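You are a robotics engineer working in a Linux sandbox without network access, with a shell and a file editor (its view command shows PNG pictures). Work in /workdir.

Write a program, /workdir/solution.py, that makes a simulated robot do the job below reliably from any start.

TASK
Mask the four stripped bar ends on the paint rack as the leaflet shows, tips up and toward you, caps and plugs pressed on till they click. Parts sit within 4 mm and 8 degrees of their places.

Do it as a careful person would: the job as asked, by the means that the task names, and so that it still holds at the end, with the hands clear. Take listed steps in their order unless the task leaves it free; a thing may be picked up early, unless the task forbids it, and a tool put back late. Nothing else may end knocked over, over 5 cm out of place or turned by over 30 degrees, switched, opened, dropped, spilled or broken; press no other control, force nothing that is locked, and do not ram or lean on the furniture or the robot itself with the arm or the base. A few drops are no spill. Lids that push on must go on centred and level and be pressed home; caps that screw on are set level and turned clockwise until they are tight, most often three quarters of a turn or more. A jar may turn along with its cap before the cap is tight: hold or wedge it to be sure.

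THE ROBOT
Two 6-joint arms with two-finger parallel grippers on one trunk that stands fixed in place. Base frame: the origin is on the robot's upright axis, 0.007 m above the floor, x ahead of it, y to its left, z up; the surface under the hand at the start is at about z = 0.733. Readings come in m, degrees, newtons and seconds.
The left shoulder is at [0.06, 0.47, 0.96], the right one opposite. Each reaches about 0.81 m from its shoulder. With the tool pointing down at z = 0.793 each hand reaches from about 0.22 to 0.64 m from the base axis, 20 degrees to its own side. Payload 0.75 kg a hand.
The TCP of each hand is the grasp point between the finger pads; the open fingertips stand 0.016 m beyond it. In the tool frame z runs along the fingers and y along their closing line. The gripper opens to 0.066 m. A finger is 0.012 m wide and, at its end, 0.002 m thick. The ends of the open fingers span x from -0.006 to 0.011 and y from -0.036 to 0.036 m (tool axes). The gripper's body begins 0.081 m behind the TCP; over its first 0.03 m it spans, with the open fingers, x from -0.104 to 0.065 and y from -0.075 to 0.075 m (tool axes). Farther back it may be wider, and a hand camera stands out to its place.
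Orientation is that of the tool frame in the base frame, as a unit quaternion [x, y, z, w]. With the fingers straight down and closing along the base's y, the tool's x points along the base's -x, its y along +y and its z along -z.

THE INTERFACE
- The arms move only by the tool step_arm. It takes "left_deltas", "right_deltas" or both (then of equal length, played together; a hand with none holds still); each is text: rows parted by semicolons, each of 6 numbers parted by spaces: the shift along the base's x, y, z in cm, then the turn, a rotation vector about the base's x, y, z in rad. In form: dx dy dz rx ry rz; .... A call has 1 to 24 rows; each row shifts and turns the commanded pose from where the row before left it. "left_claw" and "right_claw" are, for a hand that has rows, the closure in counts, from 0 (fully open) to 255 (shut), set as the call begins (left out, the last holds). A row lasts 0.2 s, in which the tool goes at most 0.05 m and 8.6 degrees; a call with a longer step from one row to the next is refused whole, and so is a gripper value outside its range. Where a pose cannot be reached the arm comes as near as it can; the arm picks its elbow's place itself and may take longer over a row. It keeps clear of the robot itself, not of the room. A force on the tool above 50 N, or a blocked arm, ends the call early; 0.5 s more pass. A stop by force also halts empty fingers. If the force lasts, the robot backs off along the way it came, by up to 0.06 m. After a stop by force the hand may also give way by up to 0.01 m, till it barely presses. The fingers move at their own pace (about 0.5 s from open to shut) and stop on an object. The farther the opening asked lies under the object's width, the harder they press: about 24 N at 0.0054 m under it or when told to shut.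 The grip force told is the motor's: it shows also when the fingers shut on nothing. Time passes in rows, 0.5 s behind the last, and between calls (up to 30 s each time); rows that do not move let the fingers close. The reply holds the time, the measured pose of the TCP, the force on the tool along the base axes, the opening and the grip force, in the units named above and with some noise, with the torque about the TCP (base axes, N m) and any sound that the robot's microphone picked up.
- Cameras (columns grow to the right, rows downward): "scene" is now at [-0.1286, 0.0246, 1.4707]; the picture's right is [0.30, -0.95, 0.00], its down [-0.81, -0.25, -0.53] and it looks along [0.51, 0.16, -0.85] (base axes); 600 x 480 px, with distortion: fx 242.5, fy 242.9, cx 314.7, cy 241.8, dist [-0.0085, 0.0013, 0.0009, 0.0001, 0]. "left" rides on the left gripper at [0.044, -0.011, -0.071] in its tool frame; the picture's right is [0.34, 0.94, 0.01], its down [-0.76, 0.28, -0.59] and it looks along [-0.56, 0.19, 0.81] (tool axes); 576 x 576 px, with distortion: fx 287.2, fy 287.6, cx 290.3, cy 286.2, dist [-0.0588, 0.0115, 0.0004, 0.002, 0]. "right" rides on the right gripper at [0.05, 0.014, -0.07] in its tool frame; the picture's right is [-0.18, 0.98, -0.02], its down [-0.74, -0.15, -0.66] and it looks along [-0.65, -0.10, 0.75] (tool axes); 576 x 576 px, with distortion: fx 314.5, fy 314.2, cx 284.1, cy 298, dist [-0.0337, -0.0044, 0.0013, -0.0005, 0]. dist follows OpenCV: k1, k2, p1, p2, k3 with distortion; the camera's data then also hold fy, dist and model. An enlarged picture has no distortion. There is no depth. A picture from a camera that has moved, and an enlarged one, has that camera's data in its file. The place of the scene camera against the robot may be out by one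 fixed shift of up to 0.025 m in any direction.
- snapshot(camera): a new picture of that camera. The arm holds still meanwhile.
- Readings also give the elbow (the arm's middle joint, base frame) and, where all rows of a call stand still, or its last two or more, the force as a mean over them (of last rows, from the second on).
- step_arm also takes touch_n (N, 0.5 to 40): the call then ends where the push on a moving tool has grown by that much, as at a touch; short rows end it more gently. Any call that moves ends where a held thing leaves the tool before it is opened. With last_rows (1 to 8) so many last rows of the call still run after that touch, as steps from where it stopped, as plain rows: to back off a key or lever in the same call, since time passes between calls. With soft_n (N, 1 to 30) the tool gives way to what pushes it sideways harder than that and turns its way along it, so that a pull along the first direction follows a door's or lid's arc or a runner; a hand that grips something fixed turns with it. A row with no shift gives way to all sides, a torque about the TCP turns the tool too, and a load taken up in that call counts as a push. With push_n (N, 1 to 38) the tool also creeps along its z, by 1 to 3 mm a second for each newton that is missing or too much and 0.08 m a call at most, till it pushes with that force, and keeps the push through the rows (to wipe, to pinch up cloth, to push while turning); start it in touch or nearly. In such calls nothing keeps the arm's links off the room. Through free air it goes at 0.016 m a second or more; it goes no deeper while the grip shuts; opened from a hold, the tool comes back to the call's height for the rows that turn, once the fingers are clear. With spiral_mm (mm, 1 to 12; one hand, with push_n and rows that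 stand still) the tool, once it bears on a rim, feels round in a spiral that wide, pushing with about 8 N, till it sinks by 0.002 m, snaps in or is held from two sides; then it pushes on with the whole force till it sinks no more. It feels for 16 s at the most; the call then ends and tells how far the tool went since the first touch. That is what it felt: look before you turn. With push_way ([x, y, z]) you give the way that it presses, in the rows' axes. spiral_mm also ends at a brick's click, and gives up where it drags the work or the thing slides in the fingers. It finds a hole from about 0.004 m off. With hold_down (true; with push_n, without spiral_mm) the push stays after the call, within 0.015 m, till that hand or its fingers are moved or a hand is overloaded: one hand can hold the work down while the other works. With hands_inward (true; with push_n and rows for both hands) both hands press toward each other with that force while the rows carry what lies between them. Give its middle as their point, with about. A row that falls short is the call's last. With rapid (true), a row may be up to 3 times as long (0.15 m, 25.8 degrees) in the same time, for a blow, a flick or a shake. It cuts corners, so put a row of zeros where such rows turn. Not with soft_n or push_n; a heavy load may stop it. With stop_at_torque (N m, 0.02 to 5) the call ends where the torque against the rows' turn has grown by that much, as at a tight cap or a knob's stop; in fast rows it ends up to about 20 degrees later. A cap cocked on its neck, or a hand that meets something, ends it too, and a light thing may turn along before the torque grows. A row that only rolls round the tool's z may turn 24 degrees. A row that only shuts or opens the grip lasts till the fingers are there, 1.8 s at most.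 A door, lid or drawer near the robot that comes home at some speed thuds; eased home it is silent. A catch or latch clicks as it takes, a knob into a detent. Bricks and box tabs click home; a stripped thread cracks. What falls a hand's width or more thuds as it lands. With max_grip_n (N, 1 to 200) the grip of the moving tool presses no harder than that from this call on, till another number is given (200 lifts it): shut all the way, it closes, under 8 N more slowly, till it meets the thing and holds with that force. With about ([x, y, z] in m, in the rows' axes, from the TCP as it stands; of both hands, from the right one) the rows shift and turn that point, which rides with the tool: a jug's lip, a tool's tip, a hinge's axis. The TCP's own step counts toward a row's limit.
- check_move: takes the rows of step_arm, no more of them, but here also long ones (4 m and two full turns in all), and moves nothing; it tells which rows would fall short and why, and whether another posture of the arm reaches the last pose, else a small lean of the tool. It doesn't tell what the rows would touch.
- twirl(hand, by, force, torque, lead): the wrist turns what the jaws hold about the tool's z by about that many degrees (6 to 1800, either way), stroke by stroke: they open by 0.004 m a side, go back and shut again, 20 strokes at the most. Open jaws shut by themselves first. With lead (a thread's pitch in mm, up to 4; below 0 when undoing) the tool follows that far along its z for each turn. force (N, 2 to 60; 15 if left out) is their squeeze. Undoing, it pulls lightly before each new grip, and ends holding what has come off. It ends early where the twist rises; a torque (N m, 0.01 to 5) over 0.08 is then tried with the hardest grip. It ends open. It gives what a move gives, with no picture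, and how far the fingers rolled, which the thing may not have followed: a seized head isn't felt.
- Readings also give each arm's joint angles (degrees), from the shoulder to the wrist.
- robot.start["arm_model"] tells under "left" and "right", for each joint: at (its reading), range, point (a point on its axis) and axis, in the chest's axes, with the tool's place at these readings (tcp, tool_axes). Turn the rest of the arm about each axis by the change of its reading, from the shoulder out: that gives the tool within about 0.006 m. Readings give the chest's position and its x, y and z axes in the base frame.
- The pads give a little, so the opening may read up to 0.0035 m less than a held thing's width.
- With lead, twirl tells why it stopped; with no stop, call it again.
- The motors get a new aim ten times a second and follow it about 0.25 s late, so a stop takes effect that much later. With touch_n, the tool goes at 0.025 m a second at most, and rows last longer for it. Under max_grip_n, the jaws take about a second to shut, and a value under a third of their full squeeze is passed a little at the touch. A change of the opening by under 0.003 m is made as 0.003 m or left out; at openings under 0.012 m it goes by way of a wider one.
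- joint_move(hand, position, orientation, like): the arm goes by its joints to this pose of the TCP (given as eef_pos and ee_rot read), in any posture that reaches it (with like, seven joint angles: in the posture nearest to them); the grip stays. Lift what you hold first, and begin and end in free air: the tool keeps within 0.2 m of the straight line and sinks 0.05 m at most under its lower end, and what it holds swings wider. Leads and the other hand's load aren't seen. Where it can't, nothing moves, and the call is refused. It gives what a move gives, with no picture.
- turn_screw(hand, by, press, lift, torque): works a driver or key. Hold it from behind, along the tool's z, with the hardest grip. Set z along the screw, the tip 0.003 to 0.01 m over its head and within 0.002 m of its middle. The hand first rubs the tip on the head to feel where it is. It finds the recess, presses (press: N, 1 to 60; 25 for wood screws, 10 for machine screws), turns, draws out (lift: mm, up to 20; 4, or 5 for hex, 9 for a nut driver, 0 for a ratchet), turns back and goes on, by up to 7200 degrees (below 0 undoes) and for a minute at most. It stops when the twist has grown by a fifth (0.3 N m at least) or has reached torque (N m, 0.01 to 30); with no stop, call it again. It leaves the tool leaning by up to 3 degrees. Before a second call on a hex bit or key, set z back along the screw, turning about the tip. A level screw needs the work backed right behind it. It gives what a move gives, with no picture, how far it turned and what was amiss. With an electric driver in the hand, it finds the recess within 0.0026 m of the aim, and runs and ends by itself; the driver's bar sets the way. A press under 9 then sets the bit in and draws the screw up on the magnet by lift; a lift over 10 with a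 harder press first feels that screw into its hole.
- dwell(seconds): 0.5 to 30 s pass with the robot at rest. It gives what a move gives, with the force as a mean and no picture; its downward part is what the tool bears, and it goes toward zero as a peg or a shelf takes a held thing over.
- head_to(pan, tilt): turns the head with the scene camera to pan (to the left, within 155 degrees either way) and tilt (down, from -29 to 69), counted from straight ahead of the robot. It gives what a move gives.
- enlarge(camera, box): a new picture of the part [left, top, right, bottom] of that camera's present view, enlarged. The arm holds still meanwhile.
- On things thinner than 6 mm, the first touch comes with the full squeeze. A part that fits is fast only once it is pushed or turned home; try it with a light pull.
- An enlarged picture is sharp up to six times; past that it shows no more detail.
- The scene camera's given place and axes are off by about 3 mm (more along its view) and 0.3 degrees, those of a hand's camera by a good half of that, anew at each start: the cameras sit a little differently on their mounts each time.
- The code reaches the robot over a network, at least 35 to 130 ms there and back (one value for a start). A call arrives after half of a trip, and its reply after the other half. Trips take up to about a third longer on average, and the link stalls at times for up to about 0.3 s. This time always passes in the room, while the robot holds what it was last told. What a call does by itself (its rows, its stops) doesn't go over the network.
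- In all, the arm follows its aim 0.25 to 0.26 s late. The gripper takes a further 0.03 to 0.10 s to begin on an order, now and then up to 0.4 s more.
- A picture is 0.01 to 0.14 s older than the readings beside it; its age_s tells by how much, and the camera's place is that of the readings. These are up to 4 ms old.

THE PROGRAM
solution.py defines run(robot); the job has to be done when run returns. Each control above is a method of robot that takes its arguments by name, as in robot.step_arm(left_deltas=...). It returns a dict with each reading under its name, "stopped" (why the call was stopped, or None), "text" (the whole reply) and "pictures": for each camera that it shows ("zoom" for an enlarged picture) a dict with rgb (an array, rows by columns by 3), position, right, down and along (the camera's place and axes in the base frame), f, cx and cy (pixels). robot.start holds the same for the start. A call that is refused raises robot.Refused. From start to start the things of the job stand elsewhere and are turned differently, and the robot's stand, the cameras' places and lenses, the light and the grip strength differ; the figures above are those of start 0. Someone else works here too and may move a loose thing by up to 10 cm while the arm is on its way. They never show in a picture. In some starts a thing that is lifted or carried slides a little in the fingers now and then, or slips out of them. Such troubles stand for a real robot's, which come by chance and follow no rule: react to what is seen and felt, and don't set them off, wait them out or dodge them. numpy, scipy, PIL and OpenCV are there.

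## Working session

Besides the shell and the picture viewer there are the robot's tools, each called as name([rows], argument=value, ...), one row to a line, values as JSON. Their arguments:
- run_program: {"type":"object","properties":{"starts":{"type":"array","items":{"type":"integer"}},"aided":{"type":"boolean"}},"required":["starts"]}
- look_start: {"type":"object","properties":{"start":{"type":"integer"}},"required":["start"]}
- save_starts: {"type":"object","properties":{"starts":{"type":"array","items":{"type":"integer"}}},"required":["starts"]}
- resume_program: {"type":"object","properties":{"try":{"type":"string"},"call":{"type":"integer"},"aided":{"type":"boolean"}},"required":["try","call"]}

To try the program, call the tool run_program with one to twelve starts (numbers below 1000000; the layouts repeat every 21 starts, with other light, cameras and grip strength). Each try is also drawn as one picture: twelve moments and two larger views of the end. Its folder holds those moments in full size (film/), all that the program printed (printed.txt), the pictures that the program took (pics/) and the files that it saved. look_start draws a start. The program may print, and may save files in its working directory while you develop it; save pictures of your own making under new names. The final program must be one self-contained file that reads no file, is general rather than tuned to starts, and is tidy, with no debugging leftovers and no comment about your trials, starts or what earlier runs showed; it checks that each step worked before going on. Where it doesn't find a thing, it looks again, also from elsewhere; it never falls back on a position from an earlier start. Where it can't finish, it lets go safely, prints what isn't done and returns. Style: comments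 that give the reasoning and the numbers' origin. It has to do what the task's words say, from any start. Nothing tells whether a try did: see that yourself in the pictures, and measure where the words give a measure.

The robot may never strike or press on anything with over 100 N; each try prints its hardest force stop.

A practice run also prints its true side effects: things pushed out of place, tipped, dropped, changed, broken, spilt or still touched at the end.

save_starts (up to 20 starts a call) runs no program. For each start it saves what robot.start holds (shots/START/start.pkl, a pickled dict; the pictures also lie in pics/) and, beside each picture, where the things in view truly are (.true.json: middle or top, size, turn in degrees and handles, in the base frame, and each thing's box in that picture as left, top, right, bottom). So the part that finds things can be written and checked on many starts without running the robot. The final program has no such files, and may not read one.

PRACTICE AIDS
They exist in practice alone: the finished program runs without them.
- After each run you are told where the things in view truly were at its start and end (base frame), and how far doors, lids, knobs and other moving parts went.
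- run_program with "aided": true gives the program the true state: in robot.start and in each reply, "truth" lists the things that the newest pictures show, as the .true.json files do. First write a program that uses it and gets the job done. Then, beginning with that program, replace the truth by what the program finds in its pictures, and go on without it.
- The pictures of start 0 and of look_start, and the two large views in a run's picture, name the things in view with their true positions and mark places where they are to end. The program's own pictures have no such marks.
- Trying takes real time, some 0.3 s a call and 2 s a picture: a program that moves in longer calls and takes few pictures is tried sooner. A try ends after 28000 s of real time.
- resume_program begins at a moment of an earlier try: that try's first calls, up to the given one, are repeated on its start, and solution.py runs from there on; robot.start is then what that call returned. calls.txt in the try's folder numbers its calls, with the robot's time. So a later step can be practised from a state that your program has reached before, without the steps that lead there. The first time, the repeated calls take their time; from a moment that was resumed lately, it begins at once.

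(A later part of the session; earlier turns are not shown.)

```bash
cd /workdir && cat src/a_base.py src/b_shape.py src/c_robot.py
```

```text
from collections import namedtuple
from itertools import permutations, product

import cv2
import numpy as np
from scipy.linalg import block_diag
from scipy.spatial import ConvexHull, cKDTree
from scipy.spatial.transform import Rotation

MM = 1e-3
DEG = np.pi / 180
EX, EY, EZ = np.eye(3)


# ---------------------------------------------------------------- geometry

def unit(v):
    return v / np.maximum(np.linalg.norm(v, axis=-1, keepdims=True), 1e-12)


def rot(vector):
    """Rotation matrix of a rotation vector."""
    return cv2.Rodrigues(np.array(vector, float))[0]


def rotvec(R):
    """Rotation vector of a rotation matrix."""
    return cv2.Rodrigues(np.ascontiguousarray(R[:3, :3]))[0].ravel()


def skew(v):
    return np.array([[0, -v[2], v[1]], [v[2], 0, -v[0]], [-v[1], v[0], 0]])


def frame(p=(0, 0, 0), R=np.eye(3)):
    T = np.eye(4)
    T[:3, :3], T[:3, 3] = R, p
    return T


def inverse(T):
    return frame(-T[:3, :3].T @ T[:3, 3], T[:3, :3].T)


def apply(T, points):
    return points @ T[:3, :3].T + T[:3, 3]


def shifted(T, shift):
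    return frame(T[:3, 3] + shift, T[:3, :3])


def nudged(T, twist):
    """T shifted by twist[:3] and turned about its own origin by twist[3:]."""
    return frame(T[:3, 3] + twist[:3], rot(twist[3:]) @ T[:3, :3])


def twist_between(A, B):
    """The twist that nudges A into B."""
    return np.concatenate([B[:3, 3] - A[:3, 3], rotvec(B[:3, :3] @ A[:3, :3].T)])


def lever(arm):
    """Carries a twist over to a point that lies `arm` away."""
    L = np.eye(6)
    L[:3, 3:] = -skew(arm)
    return L


def both(R):
    """Turns a twist's two halves by R."""
    B = np.zeros((6, 6))
    B[:3, :3] = B[3:, 3:] = R[:3, :3]
    return B


def spread(mm, degrees):
    """Covariance of a twist from its standard deviations."""
    return np.diag(np.r_[np.ones(3) * mm * MM, np.ones(3) * degrees * DEG] ** 2)


def steps(first, last, longest):
    """Evenly spaced values from first to last, no farther apart than `longest`."""
    return np.linspace(first, last, int(abs(last - first) / longest) + 2)


def eased(path):
    """The path with its last step slowed down, so that nothing swings past its end."""
    return list(path[:-1]) + [path[-2] + (path[-1] - path[-2]) * part for part in (.6, .9, 1)]


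def heading(v):
    return np.arctan2(v[..., 1], v[..., 0])


def angle_between(a, b):
    return np.arccos(np.clip(unit(a) @ unit(b), -1, 1))


def wrapped(angle):
    return (angle + np.pi) % (2 * np.pi) - np.pi


# ---------------------------------------------------------------- shapes

def behind_hull(planes, eye, points):
    """Which points a convex body (rows n, d with n.x + d <= 0) hides from the eye."""
    start = points @ planes[:, :3].T + planes[:, 3]
    rate = (eye - points) @ planes[:, :3].T + 1e-12
    cut = -start / rate
    return np.where(rate < 0, cut, 0).max(1, initial=0) < np.where(rate > 0, cut, 1).min(1, initial=1)


class Shape:
    """A thing's edges, and the tubes and blocks that can hide them. Built in mm, kept in m."""

    def __init__(self, spacing=2.5):
        self.spacing = spacing
        self.edges = np.zeros((0, 7))  # point, tangent, radius (> 0: a cylinder's outline)
        self.tubes = np.zeros((0, 9))  # start, axis, length, outer and inner radius
        self.blocks = []
        self.skin = np.zeros((0, 3))   # surface points, 2 mm apart at most

    def _edge(self, points, tangents, radius=0.0):
        rows = np.c_[points * MM, tangents + 0 * points, np.full(len(points), radius * MM)]
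        self.edges = np.vstack([self.edges, rows])

    def line(self, a, b, radius=0.0):
        a, b = np.array(a, float), np.array(b, float)
        n = max(1, round(np.linalg.norm(b - a) / self.spacing))
        self._edge(a + np.outer((np.arange(n) + .5) / n, b - a), unit(b - a), radius)
        return self

    def circles(self, *radius_height, origin=(0, 0, 0), axis=EZ):
        across = np.cross(EY, axis)
        for radius, height in radius_height:
            n = max(12, round(2 * np.pi * radius / self.spacing))
            angle = (np.arange(n) + .5)[:, None] * 2 * np.pi / n
            out = np.cos(angle) * across + np.sin(angle) * EY
            self._edge(origin + height * axis + radius * out, np.cross(axis, out))
        return self

    def tube(self, low, high, outer, inner=0.0, origin=(0, 0, 0), axis=EZ, outline=True):
        a, b = origin + low * axis, origin + high * axis
        if outline:
            self.line(a, b, outer).line(b, a, outer)
        # A little undersize, so that a body doesn't hide its own edges.
        sizes = [high - low - .2, outer - .1, inner and inner + .1]
        self.tubes = np.vstack([self.tubes, np.r_[(a + .1 * axis) * MM, axis, np.array(sizes) * MM]])
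        rings = [(outer, h) for h in steps(low, high, 2)]
        for radius, height in rings + [(r, h) for r in steps(inner, outer, 2)[:-1] for h in (low, high)]:
            angle = steps(0, 2 * np.pi, 2 / max(radius, .1))[1:, None]
            out = np.cos(angle) * np.cross(EY, axis) + np.sin(angle) * EY
            self.skin = np.vstack([self.skin, (origin + height * axis + radius * out) * MM])
        return self

    def block(self, half_x, half_y, height):
        corners = np.array([[1, 1, 0], [-1, 1, 0], [-1, -1, 0], [1, -1, 0]]) * [half_x, half_y, 0]
        for a, b in zip(corners, np.roll(corners, 1, 0)):
            self.line(a + height * EZ, b + height * EZ)  # the bottom edges are lost in shadow
        offsets = (.1 - np.array([half_x, half_y, height, half_x, half_y, 0])) * MM
        self.blocks.append(np.c_[np.vstack([np.eye(3), -np.eye(3)]), offsets])
        top = [(x, y, height) for x in steps(-half_x, half_x, 2) for y in steps(-half_y, half_y, 2)]
        self.skin = np.vstack([self.skin, np.array(top) * MM])
        return self

    def hides(self, eye, points):
        """Which points this shape hides from the eye (all in the shape's frame)."""
        start, axis = self.tubes[:, :3], self.tubes[:, 3:6]
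        length, outer, inner = self.tubes[:, 6:].T
        ray = eye - points
        along = points @ axis.T - (start * axis).sum(1)
        rate = ray @ axis.T + 1e-12
        a = (ray * ray).sum(1)[:, None] - rate ** 2 + 1e-12
        b = (points * ray).sum(1)[:, None] - ray @ start.T - along * rate
        c = ((points[:, None] - start) ** 2).sum(2) - along ** 2
        nearest, miss = -b / a, c - b * b / a
        in_wall = np.sqrt(np.maximum(outer ** 2 - miss, 0) / a)
        in_bore = np.sqrt(np.maximum(inner ** 2 - miss, 0) / a)
        ends = -along / rate, (length - along) / rate
        enter = np.maximum(np.maximum(np.minimum(*ends), nearest - in_wall), 0)
        leave = np.minimum(np.minimum(np.maximum(*ends), nearest + in_wall), 1)
        hidden = ((enter < leave) & ((enter < nearest - in_bore) | (leave > nearest + in_bore))).any(1)
        for planes in self.blocks:
            hidden |= behind_hull(planes, eye, points)
        return hidden

    def edge_points(self, eye):
        points, tangents, radius = self.edges[:, :3], self.edges[:, 3:6], self.edges[:, 6:]
        toward = eye - points
        toward -= tangents * (toward * tangents).sum(1, keepdims=True)
        cos = np.minimum(radius / np.linalg.norm(toward, axis=1, keepdims=True), 1)
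        toward = unit(toward)
        return points + radius * (cos * toward + np.sqrt(1 - cos ** 2) * np.cross(tangents, toward))

    def outline(self, eye):
        """Points and tangents of the edges that show from the eye."""
        points = self.edge_points(eye)
        shown = ~self.hides(eye, points)
        return points[shown], self.edges[shown, 3:6]


# Typical sizes in mm, measured on close-up pictures. Each part's origin is the middle of the end
# that goes first onto its seat, with z up. Their common scale is estimated anew each time.
RACK_HEIGHT, PIN_PITCH, PIN_HEIGHT = 15.5, 60.8, 26.3
SHOULDER, SPINDLE_HEIGHT, COLLAR_HEIGHT, RING_HEIGHT = 28.8, 70.3, 8.55, 22.8
CAP_HEIGHT, CAP_DEPTH, PLUG_HEIGHT, STEM, HOLDER_HEIGHT, PLUG_PITCH = 15.7, 10.0, 26.4, 10.7, 14.0, 45.1
TUBE_RADIUS, TUBE_HEIGHT, BEND_START, BEND_RADIUS, BEND, TIP_LENGTH = 10.8, 11.6, 68.5, 39.0, 40 * DEG, 25.0
HOLE_FLOOR = 4.8  # a plug in its holder stands this high over the table
TIP_AXIS = np.array([np.cos(BEND), 0, np.sin(BEND)])


def on_bend(angle):
    return np.array([BEND_START + BEND_RADIUS * np.sin(angle), 0, TUBE_HEIGHT + BEND_RADIUS * (1 - np.cos(angle))])


def pin_foot(number):
    return np.array([0, (number - 1.5) * PIN_PITCH, RACK_HEIGHT])


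def make_shapes():
    spindle = Shape().circles((13.6, 0), (13.6, SHOULDER), (10.55, SHOULDER), (10.55, 68.2), (8.8, SPINDLE_HEIGHT))
    spindle.tube(0, SHOULDER, 13.6).tube(SHOULDER, 68.2, 10.55).tube(67, SPINDLE_HEIGHT, 8.8, outline=False)

    collar = Shape().circles((16, .2), (16, 8.35), (11.9, COLLAR_HEIGHT), (11, 7.6), (11, .95), (11.9, 0))
    collar.tube(.2, 8.35, 16, 11.9).tube(.95, 7.6, 16, 11, outline=False)

    cap = Shape().circles((11.7, 0), (16.05, 0), (16.05, 13.6), (14.6, CAP_HEIGHT))
    cap.tube(0, 13.6, 16.05, 11.7).tube(CAP_DEPTH, CAP_HEIGHT, 14.6, outline=False)

    plug = Shape(2).circles((6.2, 0), (8.2, 1.9), (8.2, STEM), (10.85, STEM), (10.85, 24.9), (9.4, PLUG_HEIGHT))
    plug.tube(1.9, STEM, 8.2).tube(STEM, 24.9, 10.85)
    plug.tube(0, 3, 6.2, outline=False).tube(24, PLUG_HEIGHT, 9.4, outline=False)

    bar = Shape(3).circles((16, 0), (16, RING_HEIGHT), (10.95, RING_HEIGHT), (10.95, 0))
    bar.tube(0, RING_HEIGHT, 16, 10.95).tube(14, BEND_START, TUBE_RADIUS, origin=TUBE_HEIGHT * EZ, axis=EX)
    bend = [on_bend(angle) for angle in np.linspace(0, BEND, 5)]
    for a, b in zip(bend, bend[1:]):
        bar.tube(0, np.linalg.norm(b - a), TUBE_RADIUS, origin=a, axis=unit(b - a))
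    bar.tube(0, TIP_LENGTH, TUBE_RADIUS, origin=bend[-1], axis=TIP_AXIS)
    bar.circles((TUBE_RADIUS, TIP_LENGTH), (8.55, TIP_LENGTH), origin=bend[-1], axis=TIP_AXIS)

    rack = Shape(7).block(31.1, 122.2, RACK_HEIGHT)
    rack.spacing = 2.5
    for number in range(4):
        rack.tube(0, PIN_HEIGHT - 1.5, 3.9, origin=pin_foot(number))
        rack.circles((3.9, PIN_HEIGHT - 1.5), (2.4, PIN_HEIGHT), origin=pin_foot(number))

    holder = Shape(5).block(17.6, 88.2, HOLDER_HEIGHT)
    return dict(spindle=spindle, collar=collar, bar=bar, cap=cap, plug=plug, rack=rack, holder=holder)


SHAPES = make_shapes()


# ---------------------------------------------------------------- the robot's body

# Link lengths and ranges are those of robot.start["arm_model"]. Of the seven readings the third
# never moves, and the left arm counts three of the others the other way round.
SIDES = ("left", "right")
SHOULDERS = {"left": np.array([.06, .47, .96]), "right": np.array([.06, -.47, .96])}
MIRROR = {"left": np.array([-1, 1, 1, -1, 1, -1]), "right": np.ones(6)}
UPPER_ARM, FOREARM, HAND = np.array([.0595, 0, .3]), .3, .2
JOINT_LOW = np.array([-175, -104, 2, -175, -105, -175]) * DEG
JOINT_HIGH = np.array([175, 70, 178, 175, 126, 175]) * DEG
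WIDEST = .066


def arm_pose(side, q):
    """The tool's pose at these joint angles, and its twist per joint (6 x 6)."""
    waist = rot(EZ * q[0])
    elbow = SHOULDERS[side] + waist @ rot(EY * q[1]) @ UPPER_ARM
    forearm = waist @ rot(EY * (q[1] + q[2])) @ rot(EZ * q[3])
    wrist = elbow + FOREARM * forearm[:, 2]
    R = forearm @ rot(EY * q[4]) @ rot(EZ * q[5])
    tcp = wrist + HAND * R[:, 2]
    axes = np.array([EZ, waist[:, 1], waist[:, 1], forearm[:, 2], forearm[:, 1], R[:, 2]])
    points = np.array([SHOULDERS[side], SHOULDERS[side], elbow, wrist, wrist, wrist])
    return frame(tcp, R), np.c_[np.cross(axes, tcp - points), axes].T


def arm_joints(side, tools, roll_near=0.0):
    """Joint angles (..., 6) for tool poses (..., 4, 4), elbow up; nan where out of reach.

    Of the wrist's two solutions, this is the one whose forearm roll is nearer to roll_near.
    """
    wrist = tools[..., :3, 3] - HAND * tools[..., :3, 2] - SHOULDERS[side]
    waist, out, up = heading(wrist), np.hypot(wrist[..., 0], wrist[..., 1]), wrist[..., 2]
    upper, crank = np.linalg.norm(UPPER_ARM), np.arctan2(UPPER_ARM[0], UPPER_ARM[2])
    cos = (out ** 2 + up ** 2 - upper ** 2 - FOREARM ** 2) / (2 * upper * FOREARM)
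    bend = np.arccos(np.where(abs(cos) < 1, cos, np.nan))
    pitch = np.arctan2(out, up) - np.arctan2(FOREARM * np.sin(bend), upper + FOREARM * cos) + bend
    cw, sw, cp, sp = np.cos(waist), np.sin(waist), np.cos(pitch), np.sin(pitch)
    forearm = np.stack([cw * cp, sw * cp, -sp, -sw, cw, 0 * cw, cw * sp, sw * sp, cp], -1)
    M = forearm.reshape(np.shape(waist) + (3, 3)) @ tools[..., :3, :3]
    sign = np.where(M[..., 0, 2] * np.cos(roll_near) + M[..., 1, 2] * np.sin(roll_near) < 0, -1, 1)
    return np.stack([waist, pitch - bend - crank, bend + crank,
                     np.arctan2(sign * M[..., 1, 2], sign * M[..., 0, 2]),
                     sign * np.arccos(np.clip(M[..., 2, 2], -1, 1)),
                     np.arctan2(sign * M[..., 2, 1], -sign * M[..., 2, 0])], -1)


def refined_joints(side, q, tool):
    """Joint readings come in tenths of a degree, a mm at the tool; the tool's pose is told finer."""
    T, J = arm_pose(side, q)
    weight = 1 / np.repeat([.1 * MM, .1 * DEG], 3)
    A = J * weight[:, None]
    return q + np.linalg.solve(A.T @ A + np.eye(6) / (.1 * DEG) ** 2, A.T @ (weight * twist_between(T, tool)))


def read_joints(reply, side):
    q = np.array(reply[side + "_joint angles"])[[0, 1, 3, 4, 5, 6]] * DEG * MIRROR[side]
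    tool = frame(reply[side + "_eef_pos"], Rotation.from_quat(reply[side + "_ee_rot"]).as_matrix())
    return refined_joints(side, q, tool)


# One finger as a convex body, in mm in the tool frame, with y counted from its pad. This and the
# boxes of the hand (x, y and z ranges) were read off pictures of one hand taken by the other.
FINGER_CORNERS = MM * np.array([(x, y, z) for z, xs, ys in (
    (15.7, (-2.5, 10), (0, 2)), (-35, (-20, 20), (5, 25)), (-55, (-26, 31), (7, 28)), (-75, (-19, 22), (7, 28)))
    for x in xs for y in ys])
FINGER = ConvexHull(FINGER_CORNERS)
HAND_BOXES = MM * np.array([
    [(-36, 31), (-77, 77), (-110, -75)],    # finger rail
    [(-60, 35), (-35, 35), (-200, -110)],   # motor and wrist
    [(-113, -60), (-25, 25), (-138, -93)],  # unused camera on the back of the hand
])


def behind_fingers(opening, eye, points):
    """Which points the two fingers hide from the eye (tool frame)."""
    pad = EY * opening / 2
    return (behind_hull(FINGER.equations, eye - pad, points - pad)
            | behind_hull(FINGER.equations, eye * [1, -1, 1] - pad, points * [1, -1, 1] - pad))
```

```bash
cd /workdir && cat src/d_picture.py src/e_world.py
```

```text
# ---------------------------------------------------------------- pictures

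def edge_field(image):
    """Direction of the colour edge at each pixel, as (cos, sin) of twice its normal's angle.

    The length saturates toward 1 from about 2.5 grey levels a pixel, a few times the grain,
    so that faint and strong edges count alike and clutter averages out to zero.
    """
    smooth = cv2.GaussianBlur(image.astype(np.float32), (0, 0), .8)
    gx = cv2.Sobel(smooth, -1, 1, 0, scale=1 / 8)
    gy = cv2.Sobel(smooth, -1, 0, 1, scale=1 / 8)
    xx, yy, xy = (cv2.transform(g, np.ones((1, 3))) for g in (gx * gx, gy * gy, gx * gy))
    norm = xx + yy + 3 * 2.5 ** 2
    return (xx - yy) / norm, 2 * xy / norm


def sample(image, pixels):
    """Image values at pixel positions of any shape (..., 2)."""
    grid = pixels.reshape(len(pixels), -1, 2).astype(np.float32)
    values = cv2.remap(image, grid, None, cv2.INTER_LINEAR, borderMode=cv2.BORDER_REPLICATE)
    return values.reshape(pixels.shape[:-1] + image.shape[2:])


def peaks(scores, floor, apart):
    """Local maxima above floor as (score, column, row), best first."""
    top = cv2.dilate(scores, np.ones((2 * apart + 1,) * 2))
    rows, columns = np.nonzero((scores >= top) & (scores > floor))
    return sorted(zip(scores[rows, columns], columns, rows), reverse=True)


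def told_pose(data):
    """A camera's pose as the robot tells it (x right, y down, z along the view)."""
    u, _, vt = np.linalg.svd(np.c_[data["right"], data["down"], data["along"]])
    return frame(data["position"], u @ vt)


class Picture:
    """An undistorted picture. Poses in here are a shape's pose in the camera's frame,
    with lengths divided by the things' common scale, which one picture cannot tell."""

    def __init__(self, camera, data):
        self.camera = camera
        self.rgb = np.ascontiguousarray(data["rgb"], np.uint8)
        self.smooth = cv2.GaussianBlur(self.rgb, (0, 0), .8)
        self.f = data["f"]
        self.centre = np.array([data["cx"], data["cy"]]) - .5  # counted from the first pixel's middle
        self.size = np.array(self.rgb.shape[1::-1])
        self.told = told_pose(data)
        self.covers = []  # what may hide things: owner, corners in the picture, test of points

    def project(self, points):
        return self.f * points[..., :2] / np.maximum(points[..., 2:], 1e-3) + self.centre

    def inside(self, pixels, border=4):
        return ((pixels > border) & (pixels < self.size - 1 - border)).all(-1)

    def shows(self, points, owner=None):
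        """Which points (camera's frame) are in the picture and hidden by no other thing."""
        pixels = self.project(points)
        shown = self.inside(pixels) & (points[:, 2] > .01)
        for other, low, high, hides in self.covers:
            near = shown & ((pixels > low) & (pixels < high)).all(1)
            if other is not owner and near.any():
                shown[near] = ~hides(points[near])
        return shown

    def outline(self, shape, pose, owner=None):
        """Visible edge points (shape's frame), their pixels and their normals in the picture."""
        points, tangents = shape.outline(inverse(pose)[:3, 3])
        placed = apply(pose, points)
        shown = self.shows(placed, owner)
        pixels = self.project(placed[shown])
        run = unit(self.project(placed[shown] + 1e-4 * tangents[shown] @ pose[:3, :3].T) - pixels)
        return points[shown], pixels, run[:, ::-1] * [1, -1]

    def shift_scores(self, pixels, normals, reach, pixels_per_mm):
        """How well an outline agrees with the picture's edges for each shift up to `reach` pixels.

        Works at 2 pixels a mm at most, where the models' small errors don't matter.
        Returns the scores and the size of their cells in pixels.
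        """
        step = max(1.0, pixels_per_mm / 2)
        cells = int(reach / step) + 1
        origin = pixels.min(0) - (cells + 4) * step
        at = np.round((pixels - origin) / step).astype(int)
        source = self.rgb if step < 2 else cv2.blur(self.rgb, (int(step) | 1,) * 2)
        patch = cv2.warpAffine(source, np.c_[np.eye(2) * step, origin], tuple(map(int, at.max(0) + cells + 5)),
                               flags=cv2.INTER_LINEAR | cv2.WARP_INVERSE_MAP, borderMode=cv2.BORDER_REPLICATE)
        cos, sin = edge_field(patch)
        scores = np.zeros((2 * cells + 1,) * 2, np.float32)
        for (u, v), (nx, ny) in zip(at.tolist(), normals.tolist()):
            window = slice(v - cells, v + cells + 1), slice(u - cells, u + cells + 1)
            scores += (nx * nx - ny * ny) * cos[window] + 2 * nx * ny * sin[window]
        return scores / len(at), step

    def nearest_edges(self, pixels, normals, reach, width):
        """Offset along each normal to the likeliest edge within reach, and that edge's clearness (0..1)."""
        offsets = np.arange(-int(reach) - 2, int(reach) + 3.0)
        along = np.linspace(-width, width, 5)[:, None] * (normals[:, None, None, ::-1] * [1, -1])
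        strip = sample(self.smooth, pixels[:, None, None] + offsets[:, None, None] * normals[:, None, None] + along)
        profile = strip.mean(2)
        slope = np.linalg.norm(profile[:, 2:] - profile[:, :-2], axis=2) / 2
        before, here, after = slope[:, :-2], slope[:, 1:-1], slope[:, 2:]
        offsets = offsets[2:-2]
        merit = ((here >= before) & (here > after)) * np.sqrt(here) * np.exp(-(offsets / reach) ** 2)
        pick = np.arange(len(pixels)), merit.argmax(1)
        before, here, after = before[pick], here[pick], after[pick]
        fraction = np.clip((after - before) / np.maximum(4 * here - 2 * before - 2 * after, 1e-6), -.5, .5)
        return offsets[pick[1]] + fraction, (merit[pick] > 0) * here ** 2 / (here ** 2 + 2.5 ** 2)

    def fit(self, shape, pose, freedom, owner=None):
        """Pull a nearly right pose onto the picture's edges; freedom is the covariance of its twist."""
        total = np.zeros(6)
        for slack in (2.2, 1.6, 1.2, 1.0, 1.0):
            points, pixels, normals = self.outline(shape, pose, owner)
            if len(points) < 12:
                return None
            placed = apply(pose, points)
            per_mm = self.f * MM / placed[:, 2].mean()
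            # Edges scatter by about 0.4 pixels, and the models are good to about 0.1 mm.
            sigma = np.hypot(.4, .1 * per_mm)
            offset, clear = self.nearest_edges(pixels, normals, 3.5 * sigma * slack, max(1.0, per_mm))
            pull = np.c_[normals * self.f, -(normals * (pixels - self.centre)).sum(1)] / placed[:, 2:]
            A = np.c_[pull, np.cross(placed - pose[:3, 3], pull)] / sigma
            offset /= sigma
            step = np.zeros(6)
            for soft in (3.0, 2.0, 1.5):
                weight = clear / (1 + ((offset - A @ step) / (soft * slack)) ** 2) ** 2
                information = A.T @ (A * weight[:, None])
                step = np.linalg.solve(np.eye(6) + freedom @ information, freedom @ A.T @ (weight * offset) - total)
            total += step
            pose = nudged(pose, step)
        left = offset - A @ step
        quality = np.mean(clear * np.exp(-(left / 1.5) ** 2 / 2))
        return Sighting(pose, information, A.T @ (weight * left), quality, len(points), placed.mean(0))

    def best_fit(self, shape, poses, reach, freedom, owner=None, tries=3):
        """The best fit from several rough poses, each of which may be off by `reach` across the view."""
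        starts = []
        for pose in poses:
            points, pixels, normals = self.outline(shape, pose, owner)
            if len(points) >= 20:
                depth = apply(pose, points)[:, 2].mean()
                scores, step = self.shift_scores(pixels, normals, reach * self.f / depth, MM * self.f / depth)
                _, score, _, cell = cv2.minMaxLoc(scores)
                shift = (np.array(cell) - len(scores) // 2) * step * depth / self.f
                starts.append((score * len(points) ** .25, shifted(pose, np.r_[shift, 0])))
        starts.sort(key=lambda start: -start[0])
        fits = [self.fit(shape, pose, freedom, owner) for _, pose in starts[:tries]]
        return max(filter(None, fits), key=lambda fit: fit.quality * fit.count ** .25, default=None)


class Sighting:
    """A shape's fitted pose in one picture, with how firmly the picture holds each direction."""

    def __init__(self, pose, information, pull, quality, count, middle):
        self.pose, self.quality, self.count = pose, quality, count
        # Shading and blur shift all edges of an outline together, which no number of points
        # averages out: about 0.1 mm across the view, 0.7 % in distance and 0.5 degrees.
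        bias = spread(.1, .5)
        bias[:3, :3] += np.outer(middle, middle) * .007 ** 2 + np.eye(3) * (middle @ middle) * 2e-4 ** 2
        carry = lever(pose[:3, 3] - middle)
        damping = np.linalg.inv(np.eye(6) + information @ carry @ bias @ carry.T)
        information = damping @ information
        self.root = np.linalg.cholesky((information + information.T) / 2 + np.eye(6)).T
        self.rest = np.linalg.solve(self.root.T, damping @ pull)

    def misfit(self, pose):
        """How far a pose is from what was seen, in standard deviations (6 numbers)."""
        return self.rest - self.root @ twist_between(self.pose, pose)


# ---------------------------------------------------------------- what is known

class Thing:
    def __init__(self, kind, slot):
        self.kind, self.shape, self.slot = kind, SHAPES[kind], slot
        self.turn = np.eye(3)  # the orientation that its slot's small turn is counted from
        self.hand = None       # the side that holds it; its slot is then in that tool's frame
        self.seat = None       # the number of the pin that it is mounted over
        self.known = False


class World:
    """One Kalman filter over the arms' and cameras' errors and the poses of all things.

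    The true tool lies degrees away from its reading, but nearly all of that is a fixed offset of
    each joint, which pictures of known things reveal. The rest, the "wobble", is remembered only
    as long as the hand stays near the same place.
    """
    OFFSETS = {"left": slice(0, 6), "right": slice(6, 12)}
    WOBBLE = {"left": slice(12, 18), "right": slice(18, 24)}
    MOUNT = {"left": slice(24, 30), "right": slice(30, 36), "scene": slice(36, 42)}
    TABLE, SCALE = 42, 43
    WOBBLE_SPREAD = spread(.5, .12)

    def __init__(self, start):
        kinds = ["rack", "holder"] + 4 * ["spindle", "collar", "bar", "cap", "plug"]
        self.things = [Thing(kind, slice(44 + 6 * i, 50 + 6 * i)) for i, kind in enumerate(kinds)]
        self.rack, self.holder = self.things[:2]
        self.joints, self.opening, self.last_look = {}, {}, {}
        self.read(start)
        self.mounts = {side: inverse(arm_pose(side, self.joints[side])[0]) @ told_pose(start["pictures"][side])
                       for side in SIDES}  # each hand camera's pose in its tool's frame, as told
        self.x = np.zeros(44 + 6 * len(kinds))
        self.x[[self.TABLE, self.SCALE]] = .74, 1.01
        self.P = np.zeros((len(self.x),) * 2)
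        # The spreads are a little wider than the errors that the robot's description names.
        for side in SIDES:
            self.loosen(self.OFFSETS[side], np.diag(np.array([.8, .5, .5, 2.5, 1.5, 2]) * DEG) ** 2)
            self.loosen(self.WOBBLE[side], self.WOBBLE_SPREAD)
            self.loosen(self.MOUNT[side], spread(1.6, .2))
        self.loosen(self.MOUNT["scene"], spread(14, 1.2))
        self.P[self.TABLE, self.TABLE], self.P[self.SCALE, self.SCALE] = .012 ** 2, .06 ** 2

    @property
    def table(self):
        return self.x[self.TABLE]

    @property
    def scale(self):
        return self.x[self.SCALE]

    def known(self, kind=None):
        return [thing for thing in self.things if thing.known and kind in (None, thing.kind)]

    def read(self, reply):
        for side in SIDES:
            self.joints[side], self.opening[side] = read_joints(reply, side), reply[side + "_grip_width"]

    def loosen(self, slot, covariance):
        self.P[slot, slot] += covariance

    # Each of the next four returns a pose and its twist per entry of the state.

    def tool(self, side):
        T, per_joint = arm_pose(side, self.joints[side] + self.x[self.OFFSETS[side]])
        J = np.zeros((6, len(self.x)))
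        J[:, self.OFFSETS[side]], J[:, self.WOBBLE[side]] = per_joint, np.eye(6)
        return nudged(T, self.x[self.WOBBLE[side]]), J

    def _carried(self, side, local, slot):
        tool, J = self.tool(side) if side else (np.eye(4), np.zeros((6, len(self.x))))
        T = tool @ nudged(local, self.x[slot])
        J = lever(T[:3, 3] - tool[:3, 3]) @ J
        J[:, slot] = both(tool)
        return T, J

    def camera(self, picture):
        name = picture.camera
        if name == "scene":
            return self._carried(None, picture.told, self.MOUNT[name])
        return self._carried(name, self.mounts[name], self.MOUNT[name])

    def locate(self, thing):
        return self._carried(thing.hand, frame(R=thing.turn), thing.slot)

    def pose(self, thing):
        return self.locate(thing)[0]

    def skin(self, shape, pose):
        return apply(pose, shape.skin * self.scale)

    def _relative(self, viewer, thing):
        (A, JA), (B, JB) = viewer, self.locate(thing)
        return inverse(A) @ B, both(A.T) @ (JB - lever(B[:3, 3] - A[:3, 3]) @ JA)

    def expected(self, picture, thing):
        """The thing's pose as the picture should show it, and its twist per entry of the state."""
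        T, J = self._relative(self.camera(picture), thing)
        T[:3, 3] /= self.scale
        J[:3, self.SCALE] -= T[:3, 3]
        J[:3] /= self.scale
        return T, J

    def to_picture(self, picture, pose):
        T = inverse(self.camera(picture)[0]) @ pose
        return frame(T[:3, 3] / self.scale, T[:3, :3])

    def from_picture(self, picture, pose):
        return self.camera(picture)[0] @ frame(pose[:3, 3] * self.scale, pose[:3, :3])

    def _put(self, thing, pose, J, noise, hand=None):
        """Forget where the thing was. J tells what its new pose depends on."""
        linked = J @ self.P
        self.P[thing.slot], self.P[:, thing.slot] = linked, linked.T
        self.P[thing.slot, thing.slot] = linked @ J.T + noise
        self.x[thing.slot] = np.r_[pose[:3, 3], 0, 0, 0]
        thing.turn, thing.hand, thing.known = pose[:3, :3].copy(), hand, True

    def put_on_table(self, thing, pose, doubt=30.0, lies_flat=True):
        J = np.zeros((6, len(self.x)))
        J[2, self.TABLE] = 1
        lift, tilt = (.2, .3) if lies_flat else (3, 6)
        self._put(thing, pose, J, spread([doubt, doubt, lift], [tilt, tilt, 3]))
        thing.seat = None

    def put_on(self, thing, base, local, noise):
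        """The thing sits on another, at `local` (unscaled) in that one's frame."""
        T, J = self.locate(base)
        arm = T[:3, :3] @ local[:3, 3]
        J = lever(arm * self.scale) @ J
        J[:3, self.SCALE] += arm
        self._put(thing, frame(T[:3, 3] + arm * self.scale, (T @ local)[:3, :3]), J, noise)

    def put_in_hand(self, thing, side, held, noise):
        """The pads centre and square the thing; along them it stays where it was seen."""
        J = self._relative(self.tool(side), thing)[1]
        self._put(thing, held, J * np.array([1, 0, 1, 0, 1, 0])[:, None], noise, side)
        thing.seat = None

    def prepare(self, picture):
        """Let the wobble fade by the way gone since the last picture, and note what hides what."""
        side, picture.covers = picture.camera, []
        if side != "scene":
            way = twist_between(self.last_look.get(side, np.eye(4)), picture.told)
            keep = np.exp(-np.linalg.norm(way / np.repeat([.15, 30 * DEG], 3)) - .02)
            self.last_look[side], slot = picture.told, self.WOBBLE[side]
            self.x[slot] *= keep
            self.P[slot] *= keep
            self.P[:, slot] *= keep
            self.loosen(slot, (1 - keep ** 2) * self.WOBBLE_SPREAD)
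            mount, opening = nudged(self.mounts[side], self.x[self.MOUNT[side]]), self.opening[side]
            picture.covers.append((side, 0, picture.size,
                                   lambda points: behind_fingers(opening, mount[:3, 3], apply(mount, points))))
        for thing in self.known():
            self.add_cover(picture, thing)

    def add_cover(self, picture, thing):
        pose = self.expected(picture, thing)[0]
        pixels, back = picture.project(apply(pose, thing.shape.skin[::5])), inverse(pose)
        if picture.inside(pixels).any():
            picture.covers.append((thing, pixels.min(0) - 8, pixels.max(0) + 8,
                                   lambda points: thing.shape.hides(back[:3, 3], apply(back, points))))

    def absorb(self, picture, sightings):
        """Update the state from {thing: sighting}; returns those that agree with all the rest."""
        if not sightings:
            return {}
        before = self.x.copy()
        weights = np.ones(len(sightings))
        for _ in range(4):
            rows = [(sighting, *self.expected(picture, thing)) for thing, sighting in sightings.items()]
            H = np.vstack([sighting.root @ J for sighting, _, J in rows])
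            misfit = np.concatenate([sighting.misfit(T) for sighting, T, _ in rows]) + H @ (self.x - before)
            HP = H @ self.P
            gain = np.linalg.solve(HP @ H.T + np.diag(np.repeat(1 / weights, 6)), HP).T
            self.x = before + gain @ misfit
            squares = ((misfit - H @ (self.x - before)).reshape(-1, 6) ** 2).sum(1)
            weights = 1 / (1 + (squares / 25) ** 2)
        self.P -= gain @ HP
        self.P = (self.P + self.P.T) / 2
        return {thing: sighting for (thing, sighting), square in zip(sightings.items(), squares) if square < 80}

    def observe(self, picture, things):
        """Look for things where they are expected and learn from them; returns {thing: sighting}.

        While the camera's pose is vague only the small, round things match. They settle it,
        and a second round gets the long ones.
        """
        seen = self.absorb(picture, self._match(picture, things))
        if seen:
            seen.update(self.absorb(picture, self._match(picture, [t for t in things if t not in seen])))
        return seen

    def in_view(self, picture, thing):
        """The thing's expected outline, if enough of it shows to know it by."""
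        pose = self.expected(picture, thing)[0]
        if any(cover[0] is thing for cover in picture.covers) and picture.f * MM > .65 * pose[2, 3]:
            outline = picture.outline(thing.shape, pose, thing)
            if len(outline[0]) >= max(22, .1 * len(thing.shape.edges)):
                return outline
        return None

    def _match(self, picture, things):
        entries, options, rows, noise = [], [], [], []
        for thing in things:
            outline = self.in_view(picture, thing)
            if outline is None:
                continue
            (points, pixels, normals), (pose, J) = outline, self.expected(picture, thing)
            middle = apply(pose, points).mean(0)
            per_m = picture.f / middle[2]
            row = per_m * np.c_[np.eye(2), -middle[:2] / middle[2]] @ (lever(middle - pose[:3, 3]) @ J)[:3]
            reach = 3.5 * np.sqrt(np.diag(row @ self.P @ row.T).max()) + 2 * MM * per_m
            scores, step = picture.shift_scores(pixels, normals, min(reach, 90), MM * per_m)
            found = np.array(peaks(scores, .2, 2)[:6])
            if len(found):
                # A true outline scores 0.4 to 0.9 and clutter up to about 0.25.
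                worth = 30 * (found[:, 0] - .15) * min(1, len(points) / 70) ** .5
                options.append(np.c_[worth, (found[:, 1:] - len(scores) // 2) * step])
                noise.append(np.linalg.inv(normals.T @ normals / len(normals) + .01 * np.eye(2)) * step ** 2)
                entries.append((thing, pose, J, per_m))
                rows.append(row)
        if not entries:
            return {}
        H = np.vstack(rows)
        S = H @ self.P @ H.T + block_diag(*noise)
        shifts = consistent_shifts(options, S, noise)
        if not shifts:
            return {}
        used = np.ravel([(2 * i, 2 * i + 1) for i in shifts])
        gain = np.linalg.solve(S[np.ix_(used, used)], H[used] @ self.P).T
        change, P = gain @ np.concatenate(list(shifts.values())), self.P - gain @ H[used] @ self.P
        sightings = {}
        for i, shift in shifts.items():
            thing, pose, J, per_m = entries[i]
            start = shifted(nudged(pose, J @ change), np.r_[shift - rows[i] @ change, 0] / per_m)
            sighting = picture.fit(thing.shape, start, 2 * J @ P @ J.T + spread(.5, .7), thing)
            if sighting and sighting.quality > .33:
                sightings[thing] = sighting
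        return sightings


def consistent_shifts(options, S, noise):
    """Choose at most one shift per thing, so that together they are likeliest.

    options holds rows (worth, du, dv) for each thing, S the joint covariance of all shifts.
    Each of the best rows is tried as a seed and then grown by whatever fits it best.
    """
    def grow(seed):
        mean, cov, chosen, total, offers = np.zeros(len(S)), S, {}, 0.0, seed
        while offers:
            gains = []
            for i, rows in offers.items():
                pair = slice(2 * i, 2 * i + 2)
                off, own = rows[:, 1:] - mean[pair], cov[pair, pair]
                gain = rows[:, 0] - (np.sum(off @ np.linalg.inv(own) * off, 1)
                                     + np.log(np.linalg.det(own) / np.linalg.det(noise[i]))) / 2
                gains.append((gain.max(), i, gain.argmax()))
            gain, i, row = max(gains)
            if gain < 0:
                break
            pair, total, chosen[i] = slice(2 * i, 2 * i + 2), total + gain, offers[i][row, 1:]
            share = cov[:, pair] @ np.linalg.inv(cov[pair, pair])
            mean, cov = mean + share @ (chosen[i] - mean[pair]), cov - share @ cov[pair]
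            offers = {j: rows for j, rows in enumerate(options) if j not in chosen}
        return total, chosen

    seeds = sorted(((row[0], i, j) for i, rows in enumerate(options) for j, row in enumerate(rows)), reverse=True)
    return max((grow({i: options[i][j:j + 1]}) for _, i, j in seeds[:8]), key=lambda result: result[0])[1]
```

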